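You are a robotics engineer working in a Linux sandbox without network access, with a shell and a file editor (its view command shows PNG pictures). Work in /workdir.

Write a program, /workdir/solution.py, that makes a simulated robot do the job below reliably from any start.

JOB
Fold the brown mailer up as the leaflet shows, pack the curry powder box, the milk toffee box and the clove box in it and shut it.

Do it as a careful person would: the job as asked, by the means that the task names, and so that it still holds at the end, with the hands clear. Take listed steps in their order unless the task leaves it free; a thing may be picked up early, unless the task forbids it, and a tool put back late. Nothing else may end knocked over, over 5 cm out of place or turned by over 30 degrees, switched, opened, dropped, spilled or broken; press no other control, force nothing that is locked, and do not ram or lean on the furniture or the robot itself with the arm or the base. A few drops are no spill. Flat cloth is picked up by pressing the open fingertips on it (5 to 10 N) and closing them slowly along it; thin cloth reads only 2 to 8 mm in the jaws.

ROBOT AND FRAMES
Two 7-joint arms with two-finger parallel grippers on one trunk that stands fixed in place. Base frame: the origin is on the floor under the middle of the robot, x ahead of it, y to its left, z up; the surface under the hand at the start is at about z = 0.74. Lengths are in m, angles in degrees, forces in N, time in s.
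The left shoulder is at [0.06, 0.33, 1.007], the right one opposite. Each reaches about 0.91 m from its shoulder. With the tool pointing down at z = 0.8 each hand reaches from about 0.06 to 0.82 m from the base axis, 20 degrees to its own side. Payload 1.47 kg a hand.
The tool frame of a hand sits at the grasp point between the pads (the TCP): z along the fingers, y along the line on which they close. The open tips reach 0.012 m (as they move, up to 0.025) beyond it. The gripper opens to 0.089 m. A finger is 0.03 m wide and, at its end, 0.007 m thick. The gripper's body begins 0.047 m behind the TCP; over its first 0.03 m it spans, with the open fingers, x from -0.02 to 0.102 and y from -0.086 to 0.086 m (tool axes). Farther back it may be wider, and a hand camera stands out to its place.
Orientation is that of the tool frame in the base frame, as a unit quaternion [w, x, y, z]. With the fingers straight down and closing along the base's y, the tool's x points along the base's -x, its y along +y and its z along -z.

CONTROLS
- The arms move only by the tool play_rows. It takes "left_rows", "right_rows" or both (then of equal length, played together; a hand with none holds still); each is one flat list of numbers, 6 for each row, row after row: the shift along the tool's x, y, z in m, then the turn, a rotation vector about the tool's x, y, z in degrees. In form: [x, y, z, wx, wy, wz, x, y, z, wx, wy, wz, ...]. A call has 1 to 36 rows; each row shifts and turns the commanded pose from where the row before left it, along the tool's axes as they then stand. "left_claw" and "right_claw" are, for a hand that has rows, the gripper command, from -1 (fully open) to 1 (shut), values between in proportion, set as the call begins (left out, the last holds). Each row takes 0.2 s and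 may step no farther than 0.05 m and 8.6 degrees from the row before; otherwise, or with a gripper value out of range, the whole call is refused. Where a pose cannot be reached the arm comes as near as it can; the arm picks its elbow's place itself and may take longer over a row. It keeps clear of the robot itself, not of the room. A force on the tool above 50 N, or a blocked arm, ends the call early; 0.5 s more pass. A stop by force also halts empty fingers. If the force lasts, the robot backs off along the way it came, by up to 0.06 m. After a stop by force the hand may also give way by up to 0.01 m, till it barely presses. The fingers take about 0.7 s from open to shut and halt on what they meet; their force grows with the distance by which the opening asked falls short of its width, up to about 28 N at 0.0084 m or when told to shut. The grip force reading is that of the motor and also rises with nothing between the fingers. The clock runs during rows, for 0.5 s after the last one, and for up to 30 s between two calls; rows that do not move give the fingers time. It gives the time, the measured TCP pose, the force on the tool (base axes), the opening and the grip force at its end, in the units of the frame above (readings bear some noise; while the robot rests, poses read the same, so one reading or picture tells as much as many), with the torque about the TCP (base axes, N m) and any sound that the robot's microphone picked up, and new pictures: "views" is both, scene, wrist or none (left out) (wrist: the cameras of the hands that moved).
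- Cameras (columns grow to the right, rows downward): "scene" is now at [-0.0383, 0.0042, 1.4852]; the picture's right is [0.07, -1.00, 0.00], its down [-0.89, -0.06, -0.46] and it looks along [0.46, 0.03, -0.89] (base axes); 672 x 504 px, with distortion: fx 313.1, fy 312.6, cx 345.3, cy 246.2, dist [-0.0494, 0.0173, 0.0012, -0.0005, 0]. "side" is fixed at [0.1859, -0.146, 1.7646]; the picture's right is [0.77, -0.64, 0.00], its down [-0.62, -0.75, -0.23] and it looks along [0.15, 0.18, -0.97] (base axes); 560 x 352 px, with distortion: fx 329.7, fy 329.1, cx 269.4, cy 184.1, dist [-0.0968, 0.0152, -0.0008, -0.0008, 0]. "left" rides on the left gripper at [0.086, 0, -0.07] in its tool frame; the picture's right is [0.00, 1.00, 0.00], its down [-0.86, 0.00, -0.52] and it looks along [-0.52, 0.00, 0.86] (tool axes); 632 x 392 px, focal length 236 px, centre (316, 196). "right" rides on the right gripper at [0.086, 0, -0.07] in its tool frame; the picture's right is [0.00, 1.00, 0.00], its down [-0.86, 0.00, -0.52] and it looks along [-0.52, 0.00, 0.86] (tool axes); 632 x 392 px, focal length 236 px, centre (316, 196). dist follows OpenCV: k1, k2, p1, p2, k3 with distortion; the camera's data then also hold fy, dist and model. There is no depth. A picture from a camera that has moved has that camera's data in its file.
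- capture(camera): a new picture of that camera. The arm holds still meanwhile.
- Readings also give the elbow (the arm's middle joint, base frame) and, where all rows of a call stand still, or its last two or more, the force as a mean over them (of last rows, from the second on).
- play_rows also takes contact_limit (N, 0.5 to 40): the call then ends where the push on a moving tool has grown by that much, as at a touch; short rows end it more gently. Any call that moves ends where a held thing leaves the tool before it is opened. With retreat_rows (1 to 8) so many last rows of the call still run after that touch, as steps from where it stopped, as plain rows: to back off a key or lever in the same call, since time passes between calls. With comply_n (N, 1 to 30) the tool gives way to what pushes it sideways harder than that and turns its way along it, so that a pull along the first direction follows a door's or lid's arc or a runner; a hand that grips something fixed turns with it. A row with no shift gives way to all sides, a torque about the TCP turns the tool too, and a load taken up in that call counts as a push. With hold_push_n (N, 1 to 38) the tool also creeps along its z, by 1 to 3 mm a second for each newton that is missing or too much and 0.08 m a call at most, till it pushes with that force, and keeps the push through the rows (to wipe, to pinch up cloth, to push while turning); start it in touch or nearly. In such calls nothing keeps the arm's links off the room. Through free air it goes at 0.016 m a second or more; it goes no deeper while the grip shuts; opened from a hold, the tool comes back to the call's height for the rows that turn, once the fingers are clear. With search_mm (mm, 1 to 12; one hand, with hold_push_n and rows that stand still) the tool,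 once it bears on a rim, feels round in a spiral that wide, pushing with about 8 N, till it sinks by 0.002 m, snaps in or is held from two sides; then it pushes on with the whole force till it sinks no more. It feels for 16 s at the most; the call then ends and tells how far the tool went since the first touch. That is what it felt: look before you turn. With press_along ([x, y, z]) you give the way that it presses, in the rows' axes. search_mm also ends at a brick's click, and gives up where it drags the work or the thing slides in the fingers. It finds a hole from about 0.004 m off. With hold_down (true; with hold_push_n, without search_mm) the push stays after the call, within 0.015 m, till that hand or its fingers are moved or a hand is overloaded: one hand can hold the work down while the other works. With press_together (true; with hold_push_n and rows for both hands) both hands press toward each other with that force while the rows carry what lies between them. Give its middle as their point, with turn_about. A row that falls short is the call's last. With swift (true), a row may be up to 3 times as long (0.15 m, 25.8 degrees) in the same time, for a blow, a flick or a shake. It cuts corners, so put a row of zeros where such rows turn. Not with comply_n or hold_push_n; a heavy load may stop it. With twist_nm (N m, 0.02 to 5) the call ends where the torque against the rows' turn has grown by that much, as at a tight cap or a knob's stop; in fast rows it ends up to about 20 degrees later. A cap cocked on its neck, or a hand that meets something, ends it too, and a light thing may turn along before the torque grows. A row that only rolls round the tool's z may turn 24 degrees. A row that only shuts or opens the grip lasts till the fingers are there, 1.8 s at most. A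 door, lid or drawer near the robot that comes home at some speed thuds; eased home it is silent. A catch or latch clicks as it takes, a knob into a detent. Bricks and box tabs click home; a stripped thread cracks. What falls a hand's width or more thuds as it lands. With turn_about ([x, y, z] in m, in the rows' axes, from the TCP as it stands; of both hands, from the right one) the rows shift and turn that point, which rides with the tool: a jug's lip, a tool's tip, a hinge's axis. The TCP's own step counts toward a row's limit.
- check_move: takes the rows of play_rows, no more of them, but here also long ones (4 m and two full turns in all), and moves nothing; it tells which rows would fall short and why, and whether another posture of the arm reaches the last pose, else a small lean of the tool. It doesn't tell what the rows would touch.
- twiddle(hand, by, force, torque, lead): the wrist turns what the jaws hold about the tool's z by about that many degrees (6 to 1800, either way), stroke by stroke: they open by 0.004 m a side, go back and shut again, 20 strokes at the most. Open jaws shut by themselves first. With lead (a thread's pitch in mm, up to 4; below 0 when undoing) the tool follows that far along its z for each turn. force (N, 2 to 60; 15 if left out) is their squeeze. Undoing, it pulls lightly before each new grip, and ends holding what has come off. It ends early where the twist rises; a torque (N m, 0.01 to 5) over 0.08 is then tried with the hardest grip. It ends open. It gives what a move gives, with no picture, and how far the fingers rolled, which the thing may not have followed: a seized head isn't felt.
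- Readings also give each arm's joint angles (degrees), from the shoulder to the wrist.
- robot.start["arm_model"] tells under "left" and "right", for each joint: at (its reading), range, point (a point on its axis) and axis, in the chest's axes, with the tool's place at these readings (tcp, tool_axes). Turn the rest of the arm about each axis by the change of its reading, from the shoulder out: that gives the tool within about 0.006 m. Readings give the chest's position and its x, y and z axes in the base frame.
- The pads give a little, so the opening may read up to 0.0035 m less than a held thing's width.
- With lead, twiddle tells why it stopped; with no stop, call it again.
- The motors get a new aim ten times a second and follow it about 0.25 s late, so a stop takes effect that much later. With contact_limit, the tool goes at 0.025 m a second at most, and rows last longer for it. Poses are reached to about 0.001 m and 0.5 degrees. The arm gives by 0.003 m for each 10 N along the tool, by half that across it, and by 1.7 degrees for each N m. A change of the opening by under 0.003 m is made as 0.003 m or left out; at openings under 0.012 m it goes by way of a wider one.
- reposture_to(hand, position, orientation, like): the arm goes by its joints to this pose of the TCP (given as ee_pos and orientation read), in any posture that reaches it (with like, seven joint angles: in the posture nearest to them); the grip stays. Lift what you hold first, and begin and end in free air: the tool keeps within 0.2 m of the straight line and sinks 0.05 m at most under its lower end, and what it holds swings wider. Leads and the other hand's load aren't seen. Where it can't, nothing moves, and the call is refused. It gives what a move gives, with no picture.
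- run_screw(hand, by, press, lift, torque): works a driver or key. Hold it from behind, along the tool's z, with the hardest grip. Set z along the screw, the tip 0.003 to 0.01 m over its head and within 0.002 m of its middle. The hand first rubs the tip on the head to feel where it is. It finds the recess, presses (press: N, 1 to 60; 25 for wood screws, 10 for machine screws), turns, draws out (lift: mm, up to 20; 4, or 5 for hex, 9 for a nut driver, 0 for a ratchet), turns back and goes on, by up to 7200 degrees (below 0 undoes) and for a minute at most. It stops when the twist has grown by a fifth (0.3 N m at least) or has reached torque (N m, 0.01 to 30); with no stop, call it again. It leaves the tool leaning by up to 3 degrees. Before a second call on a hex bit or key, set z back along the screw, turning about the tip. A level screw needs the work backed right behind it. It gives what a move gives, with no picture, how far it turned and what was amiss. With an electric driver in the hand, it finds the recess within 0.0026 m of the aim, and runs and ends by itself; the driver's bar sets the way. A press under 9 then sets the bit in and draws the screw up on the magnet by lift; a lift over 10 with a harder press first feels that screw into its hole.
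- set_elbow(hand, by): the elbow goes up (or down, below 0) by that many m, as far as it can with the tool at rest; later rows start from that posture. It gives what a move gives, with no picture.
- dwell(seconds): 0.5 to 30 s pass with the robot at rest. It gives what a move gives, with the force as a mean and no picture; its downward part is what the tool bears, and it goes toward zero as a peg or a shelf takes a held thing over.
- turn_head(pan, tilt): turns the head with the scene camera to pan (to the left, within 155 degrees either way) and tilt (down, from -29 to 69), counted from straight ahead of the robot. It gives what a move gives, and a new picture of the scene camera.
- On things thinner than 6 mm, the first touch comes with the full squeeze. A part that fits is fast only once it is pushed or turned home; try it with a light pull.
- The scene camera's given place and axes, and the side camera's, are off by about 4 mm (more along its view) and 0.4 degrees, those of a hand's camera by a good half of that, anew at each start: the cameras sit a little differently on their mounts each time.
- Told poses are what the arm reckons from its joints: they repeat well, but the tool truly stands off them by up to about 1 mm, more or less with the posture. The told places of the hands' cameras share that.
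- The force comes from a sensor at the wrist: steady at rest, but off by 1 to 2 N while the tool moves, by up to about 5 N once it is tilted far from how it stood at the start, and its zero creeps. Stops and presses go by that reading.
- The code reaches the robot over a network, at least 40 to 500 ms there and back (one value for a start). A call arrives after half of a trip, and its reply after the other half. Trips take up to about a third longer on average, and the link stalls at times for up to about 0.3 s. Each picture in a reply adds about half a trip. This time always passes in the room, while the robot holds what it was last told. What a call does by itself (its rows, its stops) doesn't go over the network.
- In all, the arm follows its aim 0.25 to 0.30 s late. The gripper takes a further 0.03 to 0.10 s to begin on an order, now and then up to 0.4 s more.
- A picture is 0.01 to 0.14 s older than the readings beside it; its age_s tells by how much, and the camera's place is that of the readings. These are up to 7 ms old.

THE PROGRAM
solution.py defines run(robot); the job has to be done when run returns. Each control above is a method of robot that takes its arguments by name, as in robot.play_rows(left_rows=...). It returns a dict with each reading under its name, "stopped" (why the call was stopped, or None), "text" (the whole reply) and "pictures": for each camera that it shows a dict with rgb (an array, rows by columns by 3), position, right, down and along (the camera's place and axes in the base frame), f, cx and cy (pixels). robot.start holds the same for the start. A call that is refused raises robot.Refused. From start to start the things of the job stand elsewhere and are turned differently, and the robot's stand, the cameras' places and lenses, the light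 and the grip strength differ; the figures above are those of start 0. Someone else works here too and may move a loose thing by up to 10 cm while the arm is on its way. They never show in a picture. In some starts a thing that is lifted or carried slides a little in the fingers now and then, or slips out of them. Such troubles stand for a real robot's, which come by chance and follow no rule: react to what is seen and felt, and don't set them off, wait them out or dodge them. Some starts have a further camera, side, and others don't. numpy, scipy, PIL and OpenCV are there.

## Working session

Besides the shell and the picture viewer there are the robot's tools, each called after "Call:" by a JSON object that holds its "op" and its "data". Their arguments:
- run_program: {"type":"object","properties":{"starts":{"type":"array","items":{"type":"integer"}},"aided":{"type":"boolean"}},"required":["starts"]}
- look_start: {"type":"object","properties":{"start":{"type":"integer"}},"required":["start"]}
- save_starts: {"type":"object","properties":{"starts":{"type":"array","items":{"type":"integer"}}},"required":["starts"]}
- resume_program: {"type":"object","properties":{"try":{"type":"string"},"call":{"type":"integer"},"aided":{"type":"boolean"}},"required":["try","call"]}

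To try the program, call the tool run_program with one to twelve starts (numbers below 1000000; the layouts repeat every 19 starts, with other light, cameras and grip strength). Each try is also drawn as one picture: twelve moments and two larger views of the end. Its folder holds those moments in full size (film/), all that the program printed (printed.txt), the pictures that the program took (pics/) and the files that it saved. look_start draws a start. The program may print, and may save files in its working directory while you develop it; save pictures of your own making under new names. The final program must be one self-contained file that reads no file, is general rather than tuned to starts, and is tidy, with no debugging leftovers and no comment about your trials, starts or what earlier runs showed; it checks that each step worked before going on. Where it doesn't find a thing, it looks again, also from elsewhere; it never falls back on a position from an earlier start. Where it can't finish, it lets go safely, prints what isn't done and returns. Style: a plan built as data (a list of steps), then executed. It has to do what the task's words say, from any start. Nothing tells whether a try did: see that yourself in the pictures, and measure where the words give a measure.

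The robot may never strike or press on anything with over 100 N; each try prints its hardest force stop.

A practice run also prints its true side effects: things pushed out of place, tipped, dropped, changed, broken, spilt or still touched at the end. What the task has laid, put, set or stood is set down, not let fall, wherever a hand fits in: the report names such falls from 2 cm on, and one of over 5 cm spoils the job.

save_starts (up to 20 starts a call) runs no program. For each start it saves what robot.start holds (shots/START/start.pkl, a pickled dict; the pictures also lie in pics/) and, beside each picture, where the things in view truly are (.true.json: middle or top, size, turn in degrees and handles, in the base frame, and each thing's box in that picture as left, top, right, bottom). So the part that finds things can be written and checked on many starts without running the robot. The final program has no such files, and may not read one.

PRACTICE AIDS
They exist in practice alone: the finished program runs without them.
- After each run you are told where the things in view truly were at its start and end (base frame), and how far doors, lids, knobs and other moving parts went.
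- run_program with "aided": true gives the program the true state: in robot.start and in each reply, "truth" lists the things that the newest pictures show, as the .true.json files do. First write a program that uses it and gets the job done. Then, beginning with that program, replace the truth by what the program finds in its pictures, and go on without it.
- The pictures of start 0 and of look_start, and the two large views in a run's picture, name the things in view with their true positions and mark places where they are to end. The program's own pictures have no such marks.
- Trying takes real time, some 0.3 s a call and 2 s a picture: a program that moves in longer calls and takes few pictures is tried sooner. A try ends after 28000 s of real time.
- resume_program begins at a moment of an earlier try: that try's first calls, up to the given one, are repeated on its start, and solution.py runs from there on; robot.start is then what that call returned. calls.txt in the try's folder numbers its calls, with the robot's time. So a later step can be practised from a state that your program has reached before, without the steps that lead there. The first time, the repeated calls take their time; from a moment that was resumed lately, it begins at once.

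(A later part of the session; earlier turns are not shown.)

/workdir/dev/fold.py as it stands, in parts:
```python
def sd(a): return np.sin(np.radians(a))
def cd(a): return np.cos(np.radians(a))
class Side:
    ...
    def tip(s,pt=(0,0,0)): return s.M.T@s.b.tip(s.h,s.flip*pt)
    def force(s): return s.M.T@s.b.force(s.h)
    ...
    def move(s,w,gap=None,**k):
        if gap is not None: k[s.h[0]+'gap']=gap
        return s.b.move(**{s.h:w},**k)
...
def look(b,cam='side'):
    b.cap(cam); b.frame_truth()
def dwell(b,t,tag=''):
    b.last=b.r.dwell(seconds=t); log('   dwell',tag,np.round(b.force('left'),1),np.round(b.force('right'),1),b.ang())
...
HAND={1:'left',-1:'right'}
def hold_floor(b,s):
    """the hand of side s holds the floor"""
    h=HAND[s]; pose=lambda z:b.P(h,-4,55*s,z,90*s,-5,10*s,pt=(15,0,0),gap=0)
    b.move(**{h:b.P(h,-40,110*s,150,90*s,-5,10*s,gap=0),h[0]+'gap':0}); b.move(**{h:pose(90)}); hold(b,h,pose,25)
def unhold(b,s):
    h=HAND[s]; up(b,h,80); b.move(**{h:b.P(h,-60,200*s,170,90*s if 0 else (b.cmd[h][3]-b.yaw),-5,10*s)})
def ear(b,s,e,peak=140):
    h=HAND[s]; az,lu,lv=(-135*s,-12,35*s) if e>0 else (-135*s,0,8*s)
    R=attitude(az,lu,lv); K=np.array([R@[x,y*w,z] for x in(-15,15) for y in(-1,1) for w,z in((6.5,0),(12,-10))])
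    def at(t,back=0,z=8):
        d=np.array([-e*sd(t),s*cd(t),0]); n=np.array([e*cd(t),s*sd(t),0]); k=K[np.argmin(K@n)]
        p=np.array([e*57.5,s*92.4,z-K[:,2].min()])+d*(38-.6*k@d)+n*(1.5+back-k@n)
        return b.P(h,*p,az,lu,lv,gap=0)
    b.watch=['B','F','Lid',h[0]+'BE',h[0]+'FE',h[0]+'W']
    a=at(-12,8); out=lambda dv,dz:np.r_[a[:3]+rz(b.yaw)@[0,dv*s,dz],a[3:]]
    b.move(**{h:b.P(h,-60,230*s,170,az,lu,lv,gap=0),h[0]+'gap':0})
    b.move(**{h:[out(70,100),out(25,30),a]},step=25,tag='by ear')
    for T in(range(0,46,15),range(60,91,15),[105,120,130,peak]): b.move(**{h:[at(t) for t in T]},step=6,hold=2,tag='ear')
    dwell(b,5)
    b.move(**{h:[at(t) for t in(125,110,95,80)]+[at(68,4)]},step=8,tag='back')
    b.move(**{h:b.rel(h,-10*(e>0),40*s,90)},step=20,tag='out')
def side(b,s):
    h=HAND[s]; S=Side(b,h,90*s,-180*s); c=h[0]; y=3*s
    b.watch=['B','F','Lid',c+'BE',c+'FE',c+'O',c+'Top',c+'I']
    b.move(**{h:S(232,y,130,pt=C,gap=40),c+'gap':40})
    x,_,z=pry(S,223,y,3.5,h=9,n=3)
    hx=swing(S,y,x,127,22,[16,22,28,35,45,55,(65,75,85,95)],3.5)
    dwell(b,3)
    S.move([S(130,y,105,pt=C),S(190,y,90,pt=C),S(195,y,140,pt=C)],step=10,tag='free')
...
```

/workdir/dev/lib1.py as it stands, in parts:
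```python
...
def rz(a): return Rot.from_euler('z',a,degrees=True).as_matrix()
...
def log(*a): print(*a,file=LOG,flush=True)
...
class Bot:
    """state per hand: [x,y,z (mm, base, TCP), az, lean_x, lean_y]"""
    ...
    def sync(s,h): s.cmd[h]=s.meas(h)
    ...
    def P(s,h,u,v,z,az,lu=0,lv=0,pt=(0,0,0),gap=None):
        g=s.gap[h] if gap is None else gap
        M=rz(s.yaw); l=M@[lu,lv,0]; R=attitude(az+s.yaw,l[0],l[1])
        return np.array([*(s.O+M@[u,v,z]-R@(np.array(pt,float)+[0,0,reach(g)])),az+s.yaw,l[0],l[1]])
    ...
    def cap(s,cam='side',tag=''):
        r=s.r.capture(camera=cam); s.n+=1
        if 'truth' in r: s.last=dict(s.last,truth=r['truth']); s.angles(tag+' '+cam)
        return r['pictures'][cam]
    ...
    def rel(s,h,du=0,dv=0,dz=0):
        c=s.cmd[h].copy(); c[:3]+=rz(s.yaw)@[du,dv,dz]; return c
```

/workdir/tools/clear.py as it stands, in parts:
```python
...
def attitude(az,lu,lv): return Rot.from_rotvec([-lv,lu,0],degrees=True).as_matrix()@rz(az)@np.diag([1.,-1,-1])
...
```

```bash
cd /workdir; cat tools/clear.py; cat /tmp/t.py; cat tools/b.sh tools/l.sh tools/geo.py tools/top.py tools/pic.py tools/mont.py
```

```text
import numpy as np,cv2
from scipy.spatial.transform import Rotation as Rot
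def rz(a): return Rot.from_euler('z',a,degrees=True).as_matrix()
def attitude(az,lu,lv): return Rot.from_rotvec([-lv,lu,0],degrees=True).as_matrix()@rz(az)@np.diag([1.,-1,-1])
def reach(g): return 25.6-55+np.sqrt(55**2-(g/2-9)**2)
def sd(a): return np.sin(np.radians(a))
def cd(a): return np.cos(np.radians(a))
def hand(g):
    "boxes (name,x0,x1,y0,y1,h0,h1), h up from the tips"
    r=reach(g); B=[]
    for s in(-1,1):
        for n,x,a,b,h0,h1 in(('tip',15,0,6.5,0,10),('fing',15,0,12,10,44),('l1',15,0,25,44,55),('l2',15,0,49-g*.08,55,r+50)):
            y=sorted((s*(g/2+a),s*(g/2+b))); B.append((n,-x,x,*y,h0,h1))
    B+=[('body',-20,20,-50-g*.3,50+g*.3,r+47,r+80),('body2',-37,37,-50,50,r+80,r+150),('dark',-60,-37,-18,18,r+82,r+120),
        ('cam',68,104,-21,21,r+50,r+90),('brk',20,70,-12,12,r+62,r+100),('wrist',-42,42,-42,42,r+150,r+290)]
    return B
def poly(P,st=3):
    P=np.array(P,np.float32); lo,hi=P.min(0),P.max(0)
    G=[(x,y) for x in np.arange(lo[0],hi[0],st) for y in np.arange(lo[1],hi[1],st) if cv2.pointPolygonTest(P,(float(x),float(y)),False)>=0]
    for a,b in zip(P,np.roll(P,1,0)): G+=list(np.linspace(a,b,int(np.linalg.norm(a-b)/2)+2))
    return np.array(G)
WING=poly([(2,0),(5,10),(10,20),(18,30),(30,40),(50,50),(84,50),(102,0)]); EAR=poly([(2,0),(2,50),(43,50),(56,27),(58,0)])
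def mailer(B=85,F=85,Lid=0,T=0,W=(0,0),BE=(0,0),FE=(0,0),sides=(0,0)):
    o={}
    def panel(O,A,Bv,P): return O+P[:,:1]*A+P[:,1:]*Bv
    V=np.array([0,1.,0]); dirn=lambda t,e=1:np.array([e*cd(t),0,sd(t)])
    R=lambda a,w:poly([(0,-w),(a,-w),(a,w),(0,w)])
    Ob=np.array([56.5,0,1.5]); Of=np.array([-56.5,0,1.5]); Ol=Ob+60.9*dirn(B); Ot=Ol+109.6*dirn(B+Lid)
    o['B']=panel(Ob,dirn(B),V,R(60.9,92)); o['F']=panel(Of,dirn(F,-1),V,R(60.5,92))
    o['Lid']=panel(Ol,dirn(B+Lid),V,R(109.6,84)); o['T']=panel(Ot,dirn(B+Lid+T),V,poly([(0,-78),(40,-78),(50,-72),(54,-60),(54,60),(50,72),(40,78),(0,78)]))
        c='lr'[i]
        o[c+'W']=panel(Ol+84.4*s*V,dirn(B+Lid),s*V*cd(W[i])+dirn(B+Lid+90)*sd(W[i]),WING)
        o[c+'BE']=panel(Ob+92.4*s*V,dirn(B),s*V*cd(BE[i])+dirn(B+90)*sd(BE[i]),EAR)
        o[c+'FE']=panel(Of+92.4*s*V,dirn(F,-1),s*V*cd(FE[i])+dirn(F+90,-1)*sd(FE[i]),EAR)
        if sides[i]:
            for n,v in(('O',95.8),('I',88.8)): o[c+n]=panel(np.array([0,s*v,1.5]),np.array([0,0,1.]),np.array([1.,0,0]),R(62,56))
    o['table']=panel(np.array([0,0,1.5]),np.array([1.,0,0]),V,np.array([(x,y) for x in range(-300,300,8) for y in range(-400,400,8)],float))
    return o
def clear(tip,R,g,M,skip=()):
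    out=[]
    for k,P in M.items():
        Q=(P-tip)@R*[1,1,-1]
        for n,*b in hand(g):
            if (k,n) in skip or k in skip: continue
            b=np.array(b).reshape(3,2); d=np.maximum(b[:,0]-Q,Q-b[:,1])
            out.append((round(float((np.linalg.norm(np.maximum(d,0),axis=1)+np.minimum(d.max(1),0)).min())-1.5,1),k,n))
    return sorted(out)
import sys; sys.path.insert(0,'tools')
from clear import *
def at(t,az,lu,lv,r,back=0,z=7,s=1,e=1):
    R=attitude(az,lu,lv); K=np.array([R@[x,y*w,zz] for x in(-15,15) for y in(-1,1) for w,zz in((6.5,0),(12,-10))])
    d=np.array([-e*sd(t),s*cd(t),0]); n=np.array([e*cd(t),s*sd(t),0]); k=K[np.argmin(K@n)]
    p=np.array([e*57.5,s*92.4,z-K[:,2].min()])+d*(r-.7*k@d)+n*(1.5+back-k@n)
    return p,R,(p+k)[2]
G=np.array([(x,y) for x in range(-100,250,10) for y in range(230,400,10)],float)
def world(B,t):
    m={k:v[::2] for k,v in mailer(B=B,BE=(t,0),FE=(FE,0)).items() if k in('lW','Lid','B','lBE','F','lFE')}
    m['table']=np.array([(x,y,1.5) for x in range(-60,150,10) for y in range(60,230,10)])
    m['low']=np.c_[G,G[:,0]*0+22]; m['tall']=np.array([(x,275,z) for x in range(60,220,10) for z in range(0,110,10)])
    return m
FE=int(sys.argv[1]); TT=(40,60,90,110,130)
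Ms={(B,t):world(B,t) for B in(81,89) for t in TT}
sk=[('table','tip'),('table','fing'),('lBE','tip'),('lBE','fing'),('B','tip'),('B','fing')]
for t in TT:
    res=[]
    for az in(15,30,45,60,75,90,105):
        for lu in(-12,-16,-20,-24,-28):
            for lv in(10,20,28,35,42):
                p,R,zc=at(t,az,lu,lv,45 if t<70 else 41)
                c=min(clear(p,R,0,Ms[B,t],skip=sk)[0] for B in(81,89))
                res.append((c[0],az,lu,lv,c[1],c[2],round(zc)))
    print(t,[max(r for r in res if r[1]==az) for az in(15,30,45,60,75,90,105)])
cd /workdir; cat dev/lib1.py "$@" > solution.py; python3 -m py_compile solution.py
cd /workdir; R=$(ls -d runs/* | tail -1); echo $R; cat $R/log.txt | cut -c1-${1:-220}
import json,glob,numpy as np,collections
acc=collections.defaultdict(list)
def truth(s):
    seen={}
    for f in glob.glob(f'shots/{s}/pics/*.true.json'):
        for t in json.load(open(f))['things']:
            seen[t['name']]=t
    return seen
if __name__=='__main__':
  names=collections.Counter()
  for s in range(19):
    seen=truth(s)
    names.update(seen.keys())
    m=seen['brown mailer']; c=np.array(m['centre']); 
    ax=[np.array(t['axis']) for n,t in seen.items() if 'back wall' in n]
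    a=np.radians(m['yaw'])
    X=np.array([np.cos(a),np.sin(a),0]); Y=np.array([-np.sin(a),np.cos(a),0])
    print(s,m['centre'],m['yaw']+90,[ (n[:5],seen[n]['centre'][:2],seen[n]['yaw']) for n in('curry powder box','milk toffee box','clove box') if n in seen])
    for n,t in seen.items():
        if 'mailer' in n and 'pivot' in t:
            f=lambda p:[(np.array(p)-c)@X,(np.array(p)-c)@Y]
            acc[n].append(f(t['centre'])+f(t['pivot'])+(f(t['handles'][0]) if 'handles' in t else [0,0])+[np.array(t['axis'])@X,np.array(t['axis'])@Y]+t['shut_open'])
  for n in sorted(acc): 
    a=np.array(acc[n]); print(f'{n:32s}',len(a),np.round(a.mean(0)[:6]*1000,1),np.round(a.mean(0)[6:],2))
  print(names)
import pickle,numpy as np,cv2,sys
sys.path.insert(0,'tools')
from mont import mont
from geo import truth
def proj(p,X):
    d=X-p['position']; z=d@p['along']; x=d@p['right']/z; y=d@p['down']/z
    if 'dist' in p:
        k1,k2,p1,p2,k3=p['dist']; r=x*x+y*y; g=1+k1*r+k2*r*r+k3*r**3
        x,y=x*g+2*p1*x*y+p2*(r+2*x*x),y*g+p1*(r+2*y*y)+2*p2*x*y
    return np.stack([p['f']*x+p['cx'],p.get('fy',p['f'])*y+p['cy']],-1)
def top(p,x0=0.1,x1=0.85,y0=-0.35,y1=0.7,s=0.0025,z=0.742):
    X,Y=np.meshgrid(np.arange(x1,x0,-s),np.arange(y1,y0,-s),indexing='ij')
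    q=proj(p,np.stack([X,Y,X*0+z],-1)).astype(np.float32)
    return cv2.remap(p['rgb'][...,::-1].copy(),q[...,0],q[...,1],cv2.INTER_CUBIC)
if __name__=='__main__':
    ims=[];L=[]
    for s in range(19):
        d=pickle.load(open(f'shots/{s}/start.pkl','rb')); im=top(d['pictures']['scene'])
        for x in(0.2,0.4,0.6,0.8): cv2.line(im,(0,int((0.85-x)/.0025)),(12,int((0.85-x)/.0025)),(0,0,255),2)
        for y in(-0.2,0,0.2,0.4,0.6): cv2.line(im,(int((0.7-y)/.0025),288),(int((0.7-y)/.0025),300),(0,0,255) if y else(0,255,0),2)
        m=truth(s)['brown mailer']
        ims.append(im);L.append(f"{s} {m['centre'][:2]} {m['yaw']+90:.0f}")
    cv2.imwrite('pics/a.png',mont(ims[:12],4,L[:12])); cv2.imwrite('pics/b.png',mont(ims[12:],4,L[12:]))
import json,cv2,numpy as np,sys
sys.path.insert(0,'tools')
from top import proj
def load(f):
    d=json.load(open(f.replace('.png','.json'))); p={k:(np.array(v) if isinstance(v,list) else v) for k,v in d.items()}
    p['rgb']=cv2.imread(f)[...,::-1].copy(); return p
def rect(p,c,yaw,u0,u1,v0,v1,s,z=0.7429):
    U,V=np.meshgrid(np.arange(u1,u0,-s),np.arange(v1,v0,-s),indexing='ij'); a=np.radians(yaw)
    X=np.stack([c[0]+(U*np.cos(a)-V*np.sin(a))/1000,c[1]+(U*np.sin(a)+V*np.cos(a))/1000,U*0+z],-1)
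    q=proj(p,X).astype(np.float32)
    return cv2.remap(p['rgb'][...,::-1].copy(),q[...,0],q[...,1],cv2.INTER_CUBIC)
import sys,cv2,numpy as np
def mont(ims,cols,labels=None):
    h=max(i.shape[0] for i in ims); w=max(i.shape[1] for i in ims)
    rows=(len(ims)+cols-1)//cols
    M=np.zeros((rows*h,cols*w,3),np.uint8)
    for k,i in enumerate(ims):
        i=i.copy()
        if labels: cv2.putText(i,str(labels[k]),(4,16),0,0.55,(0,255,255),2)
        M[k//cols*h:k//cols*h+i.shape[0],k%cols*w:k%cols*w+i.shape[1]]=i
    return M
if __name__=='__main__':
    out=sys.argv[1]; cols=int(sys.argv[2]); sc=float(sys.argv[3])
    fs=sys.argv[4:]
    ims=[cv2.resize(cv2.imread(f),None,fx=sc,fy=sc,interpolation=cv2.INTER_AREA if sc<1 else cv2.INTER_CUBIC) for f in fs]
    cv2.imwrite(out,mont(ims,cols,[f.split('/')[-1][:-4] for f in fs]))
```

View /workdir/start0/pics/000_scene.png

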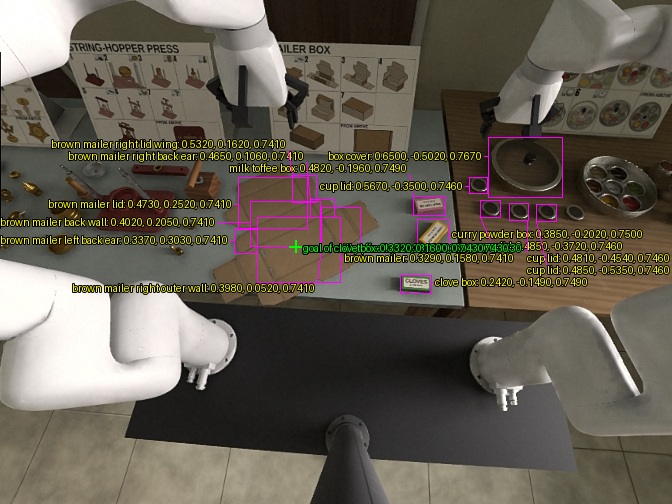

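```bash
cd /workdir; ls runs | tail -5; cat dev/e11.py; cat runs/020_start9/calls.txt | cut -c1-110 | tail -70; ls runs/020_start9/ runs/020_start9/pics pics
```

```text
016_start9
017_start9
018_start9
019_start14
020_start9
def run(robot):
    b=Bot(robot); b.O=np.array([0,0,740.])
    L=lambda *a,**k:b.P('left',*a,**k); R=lambda *a,**k:b.P('right',*a,**k)
    b.move(right=R(450,-250,250,170))
    def t(*a):
        b.move(left=L(*a)); e=b.meas('left')-b.cmd['left']; log('   ',a,np.round(e).astype(int),np.round(b.last['left_joint angles']).astype(int),np.round(b.last['left_elbow'],2))
    for y in(280,370):
        t(390,y,250,-120,-10,0)
        for az in(-150,-170,-185,-200,-215): t(390,y,250,az,-10,0)
    t(390,370,250,-90,0,0)
    for x in(330,290,260,230):
        for y in(330,400): t(x,y,260,-90,0,0)
    t(400,400,250,-135,-12,35); t(400,400,250,-155,-12,35); t(320,400,250,-135,-12,35)
58 145.0 s play_rows
59 152.0 s play_rows
60 154.8 s play_rows
61 160.2 s play_rows
62 164.4 s play_rows
63 167.5 s play_rows
64 174.2 s dwell
65 181.8 s play_rows
66 184.1 s play_rows
67 186.6 s play_rows
68 186.9 s capture
69 192.6 s play_rows
70 194.4 s play_rows
71 195.6 s play_rows
72 197.9 s play_rows
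73 202.2 s play_rows
74 204.0 s play_rows
75 206.0 s play_rows
76 206.3 s capture
77 208.6 s play_rows
78 211.8 s play_rows
79 213.2 s play_rows
80 214.4 s play_rows
81 215.4 s play_rows
82 217.3 s play_rows
83 219.5 s play_rows
84 219.8 s capture
85 221.5 s play_rows
86 224.3 s play_rows
87 227.3 s play_rows
88 230.1 s play_rows
89 232.8 s play_rows
90 238.6 s dwell
91 241.4 s play_rows
92 243.3 s play_rows
93 245.8 s play_rows
94 250.0 s play_rows
95 253.2 s play_rows
96 255.8 s play_rows
97 256.8 s play_rows
98 262.6 s dwell
99 263.6 s play_rows
100 265.7 s play_rows
101 267.5 s play_rows
102 269.3 s play_rows
103 269.5 s capture
104 276.3 s play_rows
105 278.3 s play_rows
106 279.8 s play_rows
107 280.9 s play_rows
108 282.9 s play_rows
109 285.1 s play_rows
110 285.3 s capture
111 292.1 s play_rows
112 294.9 s play_rows
113 297.9 s play_rows
114 300.7 s play_rows
115 303.5 s play_rows
116 309.3 s dwell
117 312.1 s play_rows
118 314.7 s play_rows
119 316.3 s play_rows
120 319.9 s play_rows
121 323.1 s play_rows
122 325.7 s play_rows
123 328.9 s play_rows
124 334.7 s dwell
125 337.7 s play_rows
126 339.6 s play_rows
127 339.9 s capture
pics:
a.png
b.png

runs/020_start9/:
calls.txt
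film
film.png
log.txt
pics
printed.txt
solution.py

runs/020_start9/pics:
054_side.json
054_side.png
094_side.json
094_side.png
104_side.json
104_side.png
113_side.json
113_side.png
135_side.json
135_side.png
143_side.json
143_side.png
163_side.json
163_side.png
```

```bash
cd /workdir; python3 - <<'E'
s=open('dev/fold.py').read()
a=s.index('def ear('); z=s.index('def side(')
new='''def ear(b,s,e,peak=138):
    h=HAND[s]
    def att(t):
        if e<0: return -135*s,0,8*s
        T=[30,40,60,90,110,130]
        return s*np.interp(t,T,[5,15,20,30,30,30]),np.interp(t,T,[-26,-24,-22,-20,-22,-16]),s*np.interp(t,T,[38,35,35,35,38,42])
    def at(t,back=0,z=7):
        A=att(t); R=attitude(*A); K=np.array([R@[x,y*w,z] for x in(-15,15) for y in(-1,1) for w,z in((6.5,0),(12,-10))])
        d=np.array([-e*sd(t),s*cd(t),0]); n=np.array([e*cd(t),s*sd(t),0]); k=K[np.argmin(K@n)]
        r=np.interp(t,[60,80],[45,41]) if e>0 else 39
        p=np.array([e*57.5,s*92.4,z-K[:,2].min()])+d*(r-.7*k@d)+n*(1.5+back-k@n)
        return b.P(h,*p,*A,gap=0)
    b.watch=['B','F','Lid',h[0]+'BE',h[0]+'FE',h[0]+'W']
    a=at(-12,6); out=lambda dv,dz:np.r_[a[:3]+rz(b.yaw)@[0,dv*s,dz],a[3:]]
    b.move(**{h:b.P(h,0,230*s,170,*att(0),gap=0),h[0]+'gap':0})
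    b.move(**{h:[out(70,100),out(30,25),a]},step=25,tag='by ear')
    for T in(range(0,46,15),range(60,91,15),[105,120,130,peak]): b.move(**{h:[at(t) for t in T]},step=6,hold=2,tag='ear')
    dwell(b,5)
    b.move(**{h:[at(t) for t in(125,110,95,80)]+[at(68,4)]},step=8,tag='back')
    b.move(**{h:b.rel(h,-25*(e>0),60*s,80)},step=20,tag='out')
'''
open('dev/fold.py','w').write(s[:a]+new+s[z:])
E
cat > dev/e12.py <<'E'
def run(robot):
    b=Bot(robot); b.cmd['left'][3]=90; b.cmd['right'][3]=135; b.sync('left'); b.sync('right'); look(b)
    ear(b,-1,1); b.cap(); ear(b,-1,-1); unhold(b,1); look(b)
    hold_floor(b,-1); b.cap(); ear(b,1,1); b.cap(); ear(b,1,-1); look(b)
    side(b,1); look(b)
E
sh tools/b.sh dev/fold.py dev/e12.py
```

```text
(no output)
```

Call:
{"op": "resume_program", "data": {"try": "020_start9", "call": 83, "aided": true}}

```text
start 9: the program ran to its end; ended at 397 s after 67 calls; force stops 1, the hardest at 50 N; side effects: mailer is still touched; picture: runs/021_start9/film.png
truly, at the start (base frame, m): brown mailer middle [0.337, 0.163, 0.741], turned -98.0 degrees; curry powder box middle [0.524, -0.062, 0.75], turned 18.0 degrees; brown mailer inside top [0.341, 0.162, 0.743], turned -98.0 degrees; milk toffee box middle [0.406, -0.136, 0.749], turned 9.0 degrees; clove box middle [0.547, -0.166, 0.749], turned -154.0 degrees; brown mailer back wall middle [0.423, 0.151, 0.741], turned to -0.0 degrees (shut 90.0, open 0.0); brown mailer left back ear middle [0.438, 0.267, 0.741], turned to 0.0 degrees (shut 90.0, open 0.0); brown mailer lid middle [0.508, 0.139, 0.741], turned to -0.0 degrees (shut 90.0, open 0.0); brown mailer left lid wing middle [0.523, 0.245, 0.741], turned to 0.0 degrees (shut 90.0, open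 0.0); brown mailer left outer wall middle [0.354, 0.288, 0.741], turned to -0.0 degrees (shut 90.0, open 0.0); brown mailer right inner wall middle [0.311, -0.029, 0.741], turned to 0.0 degrees (shut 90.0, open 0.0); brown mailer right back ear middle [0.406, 0.035, 0.741], turned to 0.0 degrees (shut 90.0, open 0.0); brown mailer right lid wing middle [0.494, 0.033, 0.741], turned to 0.0 degrees (shut 90.0, open 0.0); cup lid middle [0.485, -0.322, 0.746], turned 90.0 degrees; brown mailer right wall top middle [0.315, 0.004, 0.741], turned to 0.0 degrees (shut 90.0, open 0.0); brown mailer left wall top middle [0.358, 0.321, 0.741], turned to 0.0 degrees (shut 90.0, open 0.0)
truly, at the end (base frame, m): brown mailer middle [0.377, 0.116, 0.741], turned -76.0 degrees; curry powder box middle [0.524, -0.062, 0.75], turned 18.0 degrees; brown mailer inside top [0.381, 0.117, 0.743], turned -76.0 degrees; milk toffee box middle [0.406, -0.136, 0.749], turned 9.0 degrees; clove box middle [0.547, -0.166, 0.749], turned -154.0 degrees; brown mailer back wall middle [0.441, 0.132, 0.771], turned to 73.5 degrees (shut 90.0, open 0.0); brown mailer front wall middle [0.318, 0.101, 0.771], turned to 81.4 degrees (shut 90.0, open 0.0); brown mailer left back ear middle [0.41, 0.245, 0.77], turned to 3.4 degrees (shut 90.0, open 0.0); brown mailer left outer wall middle [0.346, 0.238, 0.742], turned to 0.0 degrees (shut 90.0, open 0.0); brown mailer lid middle [0.464, 0.138, 0.853], turned to -0.3 degrees (shut 90.0, open 0.0); brown mailer left front ear middle [0.286, 0.213, 0.77], turned to -7.4 degrees (shut 90.0, open 0.0); brown mailer right back ear middle [0.442, 0.031, 0.776], turned to 75.6 degrees (shut 90.0, open 0.0); brown mailer left lid wing middle [0.438,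 0.242, 0.853], turned to -0.7 degrees (shut 90.0, open 0.0); brown mailer left wall top middle [0.337, 0.271, 0.742], turned to -0.0 degrees (shut 90.0, open 0.0); brown mailer right front ear middle [0.366, 0.013, 0.774], turned to 79.8 degrees (shut 90.0, open 0.0); brown mailer right outer wall middle [0.409, -0.007, 0.742], turned to 0.2 degrees (shut 90.0, open 0.0)
truly, parts that move: brown mailer back wall turns from 90 (shut) to 0 (open) degrees: -0 at the start, -0.1 to 138 on the way, 73.5 at the end; brown mailer left back ear turns from 90 (shut) to 0 (open) degrees: 0 at the start, -4.9 to 17.5 on the way, 3.4 at the end; brown mailer lid turns from 90 (shut) to 0 (open) degrees: -0 at the start, -0.3 to 13.9 on the way, -0.3 at the end; brown mailer left lid wing turns from 90 (shut) to 0 (open) degrees: 0 at the start, -0.9 to 0 on the way, -0.7 at the end; brown mailer left outer wall turns from 90 (shut) to 0 (open) degrees: -0 at the start, -0.1 to 0.1 on the way, 0 at the end; brown mailer right inner wall turns from 90 (shut) to 0 (open) degrees: 0 at the start, 0 to 0 on the way, -0 at the end; brown mailer right back ear turns from 90 (shut) to 0 (open) degrees: 0 at the start, -4.9 to 130.5 on the way, 75.6 at the end; brown mailer right lid wing turns from 90 (shut) to 0 (open) degrees: 0 at the start, 0 to 0 on the way, 0 at the end
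```

```bash
cd /workdir; sh tools/l.sh 230 | sed 's/([lr] [^)]*)//'
```

```text
runs/021_start9
   >> 1  side B=76 F=84 lFE=-8 rFE=-8 | [389 191   1] 0 0
   frame [389.2 191.  740. ] 0.0
2   r tip[   0.  -230.2  170.4] F[ 0.  -0.6  0.1] gap0.0    B=76 F=84 Lid=1 rFE=-8 | [1 0 1] 0 0
3 by ear  r tip[  92.7 -125.8   16.5] F[ 0.5 -2.1  1.4]    B=76 F=84 rBE=7 rW=0 | [1 0 1] 0 0
4 ear  r tip[  42.  -135.4   14.4] F[ 0.3 -1.3 -0.5]    B=78 F=84 rBE=42 rFE=-8 rW=0 | [1 0 1] 0 0
5 ear  r tip[  24.3 -106.3   11.4] F[-0.3 -1.5  0.1]    B=76 F=84 rBE=86 rFE=-8 rW=0 | [1 0 1] 0 0
6 ear  r tip[ 15.9 -63.6  13.9] F[-0.9 -1.2 -0.5]    B=66 F=84 rBE=130 rFE=-8 | [1 0 1] 0 0
   dwell  [-5.8 -0.6 24. ] [-0.6 -1.3 -0.2] B=66 F=84 lFE=-8 rBE=130 rFE=-8 rTop=1 | [1 0 1] 0 0
7 back  r tip[  29.6 -126.3   12.9] F[-0.4 -0.5  0.3]    B=66 F=84 rBE=76 rFE=-8 rW=0 | [1 0 1] 0 0
8 out  r tip[   4.9 -186.5   92.6] F[-0.5 -1.  -0.1]    B=66 F=84 rBE=76 rFE=-8 | [1 0 1] 0 0
   >> 9  side B=66 F=84 lFE=-8 rBE=76 rFE=-8 rTop=1 | [1 0 1] 0 0
10   r tip[   0.4 -230.2  171.1] F[-0.2 -1.  -0.1] gap0.0    B=66 F=84 Lid=1 rBE=76 rFE=-8 | [1 0 1] 0 0
11 by ear  r tip[ -91.6 -126.6    8.6] F[-0.3 -0.8  0. ]    B=66 F=84 rBE=76 rFE=-8 | [1 0 1] 0 0
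12 ear  r tip[ -46.3 -122.1    9.9] F[-1.1 -1.8  2.2]    B=66 F=84 rBE=76 rFE=57 | [2 0 1] 0 0
13 ear  r tip[ -16.7 -112.2    9.4] F[-0.6 -1.6  0. ]    B=66 F=84 rBE=76 rFE=85 | [2 0 1] 0 0
14 ear  r tip[-16.  -71.8   9.6] F[ 0.5 -1.4  0. ]    B=66 F=82 rBE=76 rFE=137 | [2 0 1] 0 0
   dwell  [-4.2  0.8 24.1] [ 0.8 -1.1  0.2] B=66 F=82 lFE=-8 rBE=76 rFE=138 rTop=1 | [2 0 1] 0 0
15 back  r tip[ -23.6 -128.1    9.3] F[ 0.3 -0.5  0.1]    B=66 F=82 rBE=76 rFE=80 | [2 0 1] 0 0
16 out  r tip[ -22.4 -188.3   89.7] F[-0.1 -0.5  0. ]    B=66 F=82 rBE=76 rFE=80 | [2 0 1] 0 0
17   l tip[-4.3 40.6 74.8] F[0.8 0.4 0.4] ERR[-1  1 -9  0  0  0] J[-63 -59  73 154  73  72  50]   B=66 F=82 Lid=1 rFE=80 | [2 0 1] 0 0
18   l tip[-59.7 199.7 170. ] F[1.  0.6 0.6]   F=82 rBE=76 rFE=80 rW=0 | [2 0 1] 0 0
   >> 19  side F=82 lFE=-8 rBE=76 rFE=80 rTop=1 | [2 0 1] 0 0
   frame [390.6 190.9 740. ] -0.2
20   r tip[ -39.1 -110.2  149.8] F[ 0.3 -0.8 -0.3] gap0.0   F=82 Lid=1 rBE=76 rFE=80 rW=0 | [0 0 1] 0 0
21   r tip[ -3.1 -40.1  92.3] F[ 0.5 -0.6  0.2]   B=66 F=82 Lid=1 rBE=76 rFE=80 rW=0 | [0 0 1] 0 0
22   r tip[ -2.8 -40.6  42.6] F[ 0.4 -0.8  0. ]   B=66 F=82 Lid=1 rBE=76 rFE=80 rW=0 | [0 0 1] 0 0
23   r tip[ -3.  -39.7  16.9] F[ 0.6 -0.6  0.1]   B=66 F=82 Lid=1 rBE=76 rFE=80 rW=0 | [0 0 1] 0 0
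24 hold  r tip[ -4.2 -40.9   4.8] F[-0.3 -1.   0.6] TOUCH  B=66 F=82 Lid=1 rBE=76 rFE=80 rW=0 | [0 0 1] 0 0
25   r tip[ -1.8 -38.1   3.9] F[-4.1 -5.7 20.4]   B=66 F=82 Lid=0 rBE=76 rFE=80 rW=0 | [1 2 1] 0 0
   >> 26  side B=66 F=82 lFE=-8 rBE=76 rFE=80 rTop=1 | [1 2 1] 0 0
27   l tip[  0.3 229.5 170.1] F[1.9 0.9 1.8] gap0.0    B=66 F=82 lFE=-8 Lid=0 | [2 2 1] 0 0
28 by ear  l tip[ 97.6 138.9  22.8] F[1.7 0.  1.2] stopped in row 11 (right hand): the force on the tool passed its limit at 50 N (the readings are from after th  B=72 F=81 lBE=0 lW=0 | [1 0 1] 0 0
29 ear  l tip[ 42.1 136.7  13.7] F[1.8 1.8 1.1]    B=75 F=81 lBE=11 lW=0 Lid=0 | [-11 -12   1] 8 0
30 ear  l tip[ 23.7 107.2  10.2] F[1.3 1.9 0.9]    B=77 F=81 lBE=10 lW=-1 Lid=-0 | [-20 -32   2] 15 0
31 ear  l tip[16.1 64.7 13.6] F[1.6 4.6 0.4]    B=79 F=81 lBE=17 lFE=-8 lW=-1 Lid=-0 | [-21 -62   3] 15 1
   dwell  [1.5 4.3 0.2] [ 0.6 -3.4  4.6] B=79 F=81 lBE=18 lFE=-8 rBE=76 rFE=80 | [-21 -62   3] 15 1
32 back  l tip[ 30.1 126.5  14.3] F[1.3 0.6 1.2]    B=78 F=81 lBE=6 lFE=-8 lW=-1 Lid=-0 | [-22 -62   1] 17 0
33 out  l tip[  3.9 185.7  92.3] F[1.3 0.6 0.9]   B=78 F=81 lBE=6 lFE=-8 lW=-1 Lid=-0 | [-22 -62   1] 17 0
   >> 34  side B=78 F=81 lBE=6 lFE=-8 rBE=76 rFE=80 | [-22 -62   1] 17 0
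35   l tip[ -0.3 229.6 168.8] F[0.7 0.3 0.3] gap0.0   B=78 F=81 lBE=6 lFE=-8 lW=-1 Lid=-0 | [-22 -61   1] 17 0
36 by ear  l tip[-93.3 124.3   8. ] F[0.4 0.5 0.9]    B=78 F=81 lBE=6 lFE=-8 lW=-1 Lid=-0 | [-22 -61   1] 17 0
37 ear  l tip[-46.4 120.8   9. ] F[0.4 0.6 0.5]    B=78 F=81 lBE=6 lFE=-8 lW=-1 Lid=-0 | [-22 -61   1] 17 0
38 ear  l tip[-16.3 111.    9.9] F[0.4 1.  0.5]   B=76 F=81 lBE=6 lFE=-7 lW=-1 Lid=-0 | [-20 -62   1] 15 0
39 ear  l tip[-15.7  71.2   9.8] F[0.7 0.7 0.6]   B=74 F=81 lBE=6 lFE=-7 lW=-1 Lid=-0 | [-19 -63   1] 14 0
   dwell  [0.7 0.8 0.6] [-0.  -1.   1.1] B=74 F=81 lBE=6 lFE=-7 rBE=76 rFE=80 | [-19 -63   1] 14 0
40 back  l tip[-23.2 127.9   9.2] F[0.8 0.6 0.8]   B=74 F=81 lBE=3 lFE=-7 lW=-1 Lid=-0 | [-19 -63   1] 14 0
41 out  l tip[-22.7 187.8  89.6] F[0.2 0.9 0.2]   B=74 F=81 lBE=3 lFE=-7 lW=-1 Lid=-0 | [-19 -63   1] 14 0
   >> 42  side B=74 F=81 lBE=3 lFE=-7 rBE=76 rFE=80 | [-19 -63   1] 14 0
   frame [371.  128.4 740. ] 13.9
43   l tip[ -2.5 246.6 129.7] F[0.6 0.5 0.3] gap39.9   B=74 F=81 lBE=3 lFE=-7 lO=0 lTop=0 Lid=-0 | [0 1 1] 0 0
44   l tip[ -1.9 246.5  30.9] F[0.5 0.6 0.3] gap39.9    B=74 F=81 lBE=3 lFE=-7 lI=0 lO=0 lTop=0 Lid=-0 | [0 1 1] 0 0
45   l tip[ -0.9 246.4   6.3] F[0.7 0.4 0.2]    B=74 F=81 lBE=3 lFE=-7 lI=0 lO=0 lTop=0 Lid=-0 | [1 0 1] 0 0
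46 table  l tip[ -1.  246.1  -0.3] F[-0.   0.4  0.9] TOUCH  B=74 F=81 lBE=3 lFE=-7 lI=0 lO=0 lTop=0 Lid=-0 | [1 0 1] 0 0
47   l tip[ -2.  246.6   0. ] F[0.4 0.2 0.6]   B=74 F=81 lBE=3 lFE=-7 lI=0 lO=0 lTop=0 Lid=-0 | [1 0 1] 0 0
48 edge  l tip[ -2.3 237.6   0.1] F[0.5 0.3 0.4] TOUCH  B=74 F=81 lBE=3 lFE=-7 lI=0 lO=0 lTop=0 Lid=-0 | [ 1 -6  1] 0 0
49 press  l tip[ -2.2 234.4   0.2] F[0.5 0.5 0.4]   B=74 F=81 lBE=3 lFE=-7 lI=0 lO=0 lTop=0 Lid=-0 | [ 1 -8  1] 0 0
50 walk  l tip[ -1.2 231.1   3.2] F[0.3 0.5 0.3] stopped in row 6 (left hand): the arm was blocked (arm near the robot's body); the commanded pose is now the m  B=74 F=81 lBE=3 lFE=-7 lI=0 lO=0 lTop=0 Lid=-0 | [ 1 -9  1] 0 0
51 walk  l tip[ -0.1 223.2   6.3] F[0.6 1.2 4.2]   B=74 F=81 lBE=3 lFE=-7 lI=0 lO=0 lTop=0 Lid=-0 | [  1 -11   2] 0 0
52 walk  l tip[ -1.5 214.1   6.2] F[0.3 0.3 1.6] stopped in row 15 (left hand): the arm was blocked (hand on something outside); the commanded pose is now the   B=74 F=81 lBE=3 lFE=-7 lI=0 lO=0 lTop=0 Lid=-0 | [  2 -12   1] 0 0
53 level  l tip[ -2.5 211.6   2.5] F[-0.   0.6  6.7]   B=74 F=81 lBE=3 lFE=-7 lI=0 lO=0 lTop=0 Lid=-0 | [  3 -13   2] 1 0
hinge 73.03453494157668
54 arc16  l tip[ -3.4 209.2  13.3] F[0.3 0.5 0.2]   B=74 F=81 lBE=3 lFE=-7 lI=0 lO=0 lTop=0 Lid=-0 | [  3 -13   1] 1 0
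55 arc22  l tip[ -3.2 204.7  26.1] F[0.2 0.5 0.3]   B=74 F=81 lBE=3 lFE=-7 lI=0 lO=0 lTop=0 Lid=-0 | [  3 -13   1] 0 0
56 arc28  l tip[ -2.7 198.9  40.9] F[0.4 0.5 0. ]   B=74 F=81 lBE=3 lFE=-7 lI=0 lO=0 lTop=0 Lid=-0 | [  3 -13   1] 0 0
57 arc35  l tip[ -3.4 190.9  54.8] F[0.1 0.2 0.1]   B=74 F=81 lBE=3 lFE=-7 lI=0 lO=0 lTop=0 Lid=-0 | [  3 -13   1] 0 0
58 arc45  l tip[ -2.8 177.2  72.7] F[0.3 0.2 0.2]   B=74 F=81 lBE=3 lFE=-7 lI=0 lO=0 lTop=0 Lid=-0 | [  3 -13   1] 0 0
59 arc55  l tip[ -2.9 160.5  88. ] F[-0.1  0.4  0.1]   B=74 F=81 lBE=3 lFE=-7 lI=0 lO=0 lTop=0 Lid=-0 | [  3 -13   1] 0 0
60 arc(65, 75, 85, 95)  l tip[ -3.5 136.7 103. ] F[0.4 0.4 0. ] ERR[-15  58 -12   0   0   0] J[-21 -36  37 161  26  52 -82]  {'left hand out of reach, approached as far as the arm can': 'row 6 (row 6: the arm would meet the other 
hinge 73.03453494157668
   dwell  [0.2 0.5 0.1] [-0.4 -0.9  0.5] B=74 F=81 lBE=3 lFE=-7 rBE=76 rFE=80 | [  3 -13   1] 0 0
61 free  l tip[ -2.3 210.3 139.6] F[0.2 0.6 0. ]   B=74 F=81 lBE=3 lFE=-7 lO=0 lTop=0 Lid=-0 | [  3 -13   1] 0 0
   >> 62  side B=74 F=81 lBE=3 lFE=-7 rBE=76 rFE=80 | [  3 -13   1] 0 0
   frame [377.4 116.  740. ] 14.1
```

View /workdir/runs/021_start9/film.png

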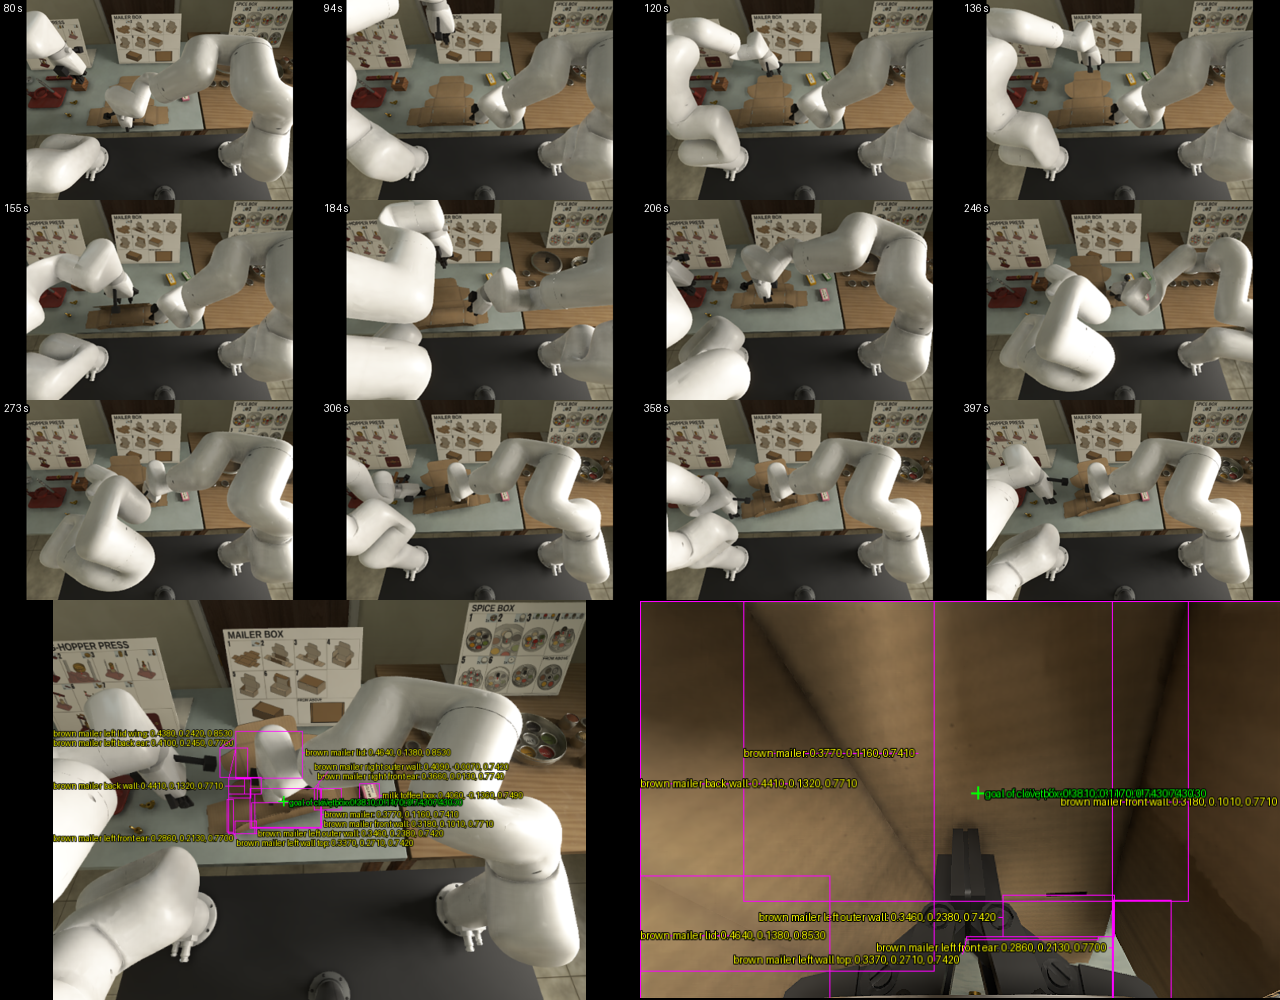

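```bash
cd /workdir; cat runs/021_start9/printed.txt | head; sed -n 105,115p runs/021_start9/calls.txt; ls runs/021_start9/film runs/021_start9/pics
```

```text
105 287.5 s play_rows
106 288.9 s play_rows
107 290.1 s play_rows
108 291.2 s play_rows
109 293.2 s play_rows
110 295.5 s play_rows
111 295.8 s capture
112 299.1 s play_rows
113 302.3 s play_rows
114 305.8 s play_rows
115 308.3 s play_rows
runs/021_start9/film:
00_80s.png
01_94s.png
02_120s.png
03_136s.png
04_155s.png
05_184s.png
06_206s.png
07_246s.png
08_273s.png
09_306s.png
10_358s.png
11_397s.png

runs/021_start9/pics:
114_side.json
114_side.png
125_side.json
125_side.png
138_side.json
138_side.png
146_side.json
146_side.png
157_side.json
157_side.png
167_side.json
167_side.png
190_side.json
190_side.png
```

```bash
cd /workdir; cat > dev/e12.py <<'E'
def run(robot):
    b=Bot(robot); b.cmd['left'][3]=5; b.cmd['right'][3]=-90; b.sync('left'); b.sync('right'); b.O=np.array([390.6,190.9,740]); b.yaw=-.2
    b.gap['left']=0; b.watch=['B','Lid','lBE','lW']
    log(b.cmd)
    for p in((40,215,150),(70,205,130),(94,196,116),(94,180,85),(94,165,60),(94,156,42),(94,145,30),(94,135,22),(94,126,16)):
        b.move(left=b.P('left',*p,5,-26,38),step=25); log('    ',np.round(b.force('right'),1),np.round(b.tip('right'),1),np.round(b.last['right_joint angles']),np.round(b.last['left_joint angles']),b.last['left_elbow'])
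    b.cap()
E
sh tools/b.sh dev/fold.py dev/e12.py
```

```text
(no output)
```

Call:
{"op": "resume_program", "data": {"try": "021_start9", "call": 109, "aided": true}}

```text
start 9: the program ran to its end; ended at 306 s after 10 calls; force stops 0; side effects: mailer is still touched; mailer left back ear is still touched; picture: runs/022_start9/film.png
truly, at the start (base frame, m): brown mailer middle [0.337, 0.163, 0.741], turned -98.0 degrees; curry powder box middle [0.524, -0.062, 0.75], turned 18.0 degrees; brown mailer inside top [0.341, 0.162, 0.743], turned -98.0 degrees; milk toffee box middle [0.406, -0.136, 0.749], turned 9.0 degrees; clove box middle [0.547, -0.166, 0.749], turned -154.0 degrees; brown mailer back wall middle [0.423, 0.151, 0.741], turned to -0.0 degrees (shut 90.0, open 0.0); brown mailer left back ear middle [0.438, 0.267, 0.741], turned to 0.0 degrees (shut 90.0, open 0.0); brown mailer lid middle [0.508, 0.139, 0.741], turned to -0.0 degrees (shut 90.0, open 0.0); brown mailer left lid wing middle [0.523, 0.245, 0.741], turned to 0.0 degrees (shut 90.0, open 0.0); brown mailer left outer wall middle [0.354, 0.288, 0.741], turned to -0.0 degrees (shut 90.0, open 0.0); brown mailer right inner wall middle [0.311, -0.029, 0.741], turned to 0.0 degrees (shut 90.0, open 0.0); brown mailer right back ear middle [0.406, 0.035, 0.741], turned to 0.0 degrees (shut 90.0, open 0.0); brown mailer right lid wing middle [0.494, 0.033, 0.741], turned to 0.0 degrees (shut 90.0, open 0.0); cup lid middle [0.485, -0.322, 0.746], turned 90.0 degrees; brown mailer right wall top middle [0.315, 0.004, 0.741], turned to 0.0 degrees (shut 90.0, open 0.0); brown mailer left wall top middle [0.358, 0.321, 0.741], turned to 0.0 degrees (shut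 90.0, open 0.0)
truly, at the end (base frame, m): brown mailer middle [0.388, 0.183, 0.741], turned -89.0 degrees; curry powder box middle [0.524, -0.062, 0.75], turned 18.0 degrees; brown mailer inside top [0.392, 0.184, 0.743], turned -89.0 degrees; milk toffee box middle [0.406, -0.136, 0.749], turned 9.0 degrees; clove box middle [0.547, -0.166, 0.749], turned -154.0 degrees; brown mailer left back ear middle [0.453, 0.302, 0.769], turned to 3.0 degrees (shut 90.0, open 0.0); brown mailer right front ear middle [0.352, 0.086, 0.774], turned to 80.0 degrees (shut 90.0, open 0.0); brown mailer front wall middle [0.327, 0.183, 0.771], turned to 81.5 degrees (shut 90.0, open 0.0); brown mailer right back ear middle [0.434, 0.085, 0.778], turned to 75.8 degrees (shut 90.0, open 0.0); brown mailer back wall middle [0.456, 0.184, 0.77], turned to 66.6 degrees (shut 90.0, open 0.0); brown mailer left lid wing middle [0.489, 0.292, 0.849], turned to 0.0 degrees (shut 90.0, open 0.0); brown mailer right outer wall middle [0.389, 0.057, 0.742], turned to 0.0 degrees (shut 90.0, open 0.0); brown mailer left wall top middle [0.386, 0.344, 0.742], turned to -0.0 degrees (shut 90.0, open 0.0); brown mailer left outer wall middle [0.386, 0.31, 0.742], turned to 0.0 degrees (shut 90.0, open 0.0); brown mailer left inner wall middle [0.386, 0.377, 0.742], turned to -0.0 degrees (shut 90.0, open 0.0); brown mailer right wall top middle [0.389, 0.023, 0.742], turned to 1.1 degrees (shut 90.0, open 0.0)
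truly, parts that move: brown mailer back wall turns from 90 (shut) to 0 (open) degrees: -0 at the start, -0 to 78.2 on the way, 66.6 at the end; brown mailer left back ear turns from 90 (shut) to 0 (open) degrees: 0 at the start, -0.9 to 3 on the way, 3 at the end; brown mailer lid turns from 90 (shut) to 0 (open) degrees: -0 at the start, -0 to 0.8 on the way, 0.5 at the end; brown mailer left lid wing turns from 90 (shut) to 0 (open) degrees: 0 at the start, 0 to 0 on the way, 0 at the end; brown mailer left outer wall turns from 90 (shut) to 0 (open) degrees: -0 at the start, -0 to -0 on the way, 0 at the end; brown mailer right inner wall turns from 90 (shut) to 0 (open) degrees: 0 at the start, 0 to 0 on the way, -0 at the end; brown mailer right back ear turns from 90 (shut) to 0 (open) degrees: 0 at the start, -0.9 to 130.5 on the way, 75.8 at the end; brown mailer right lid wing turns from 90 (shut) to 0 (open) degrees: 0 at the start, 0 to 0 on the way, 0 at the end
```

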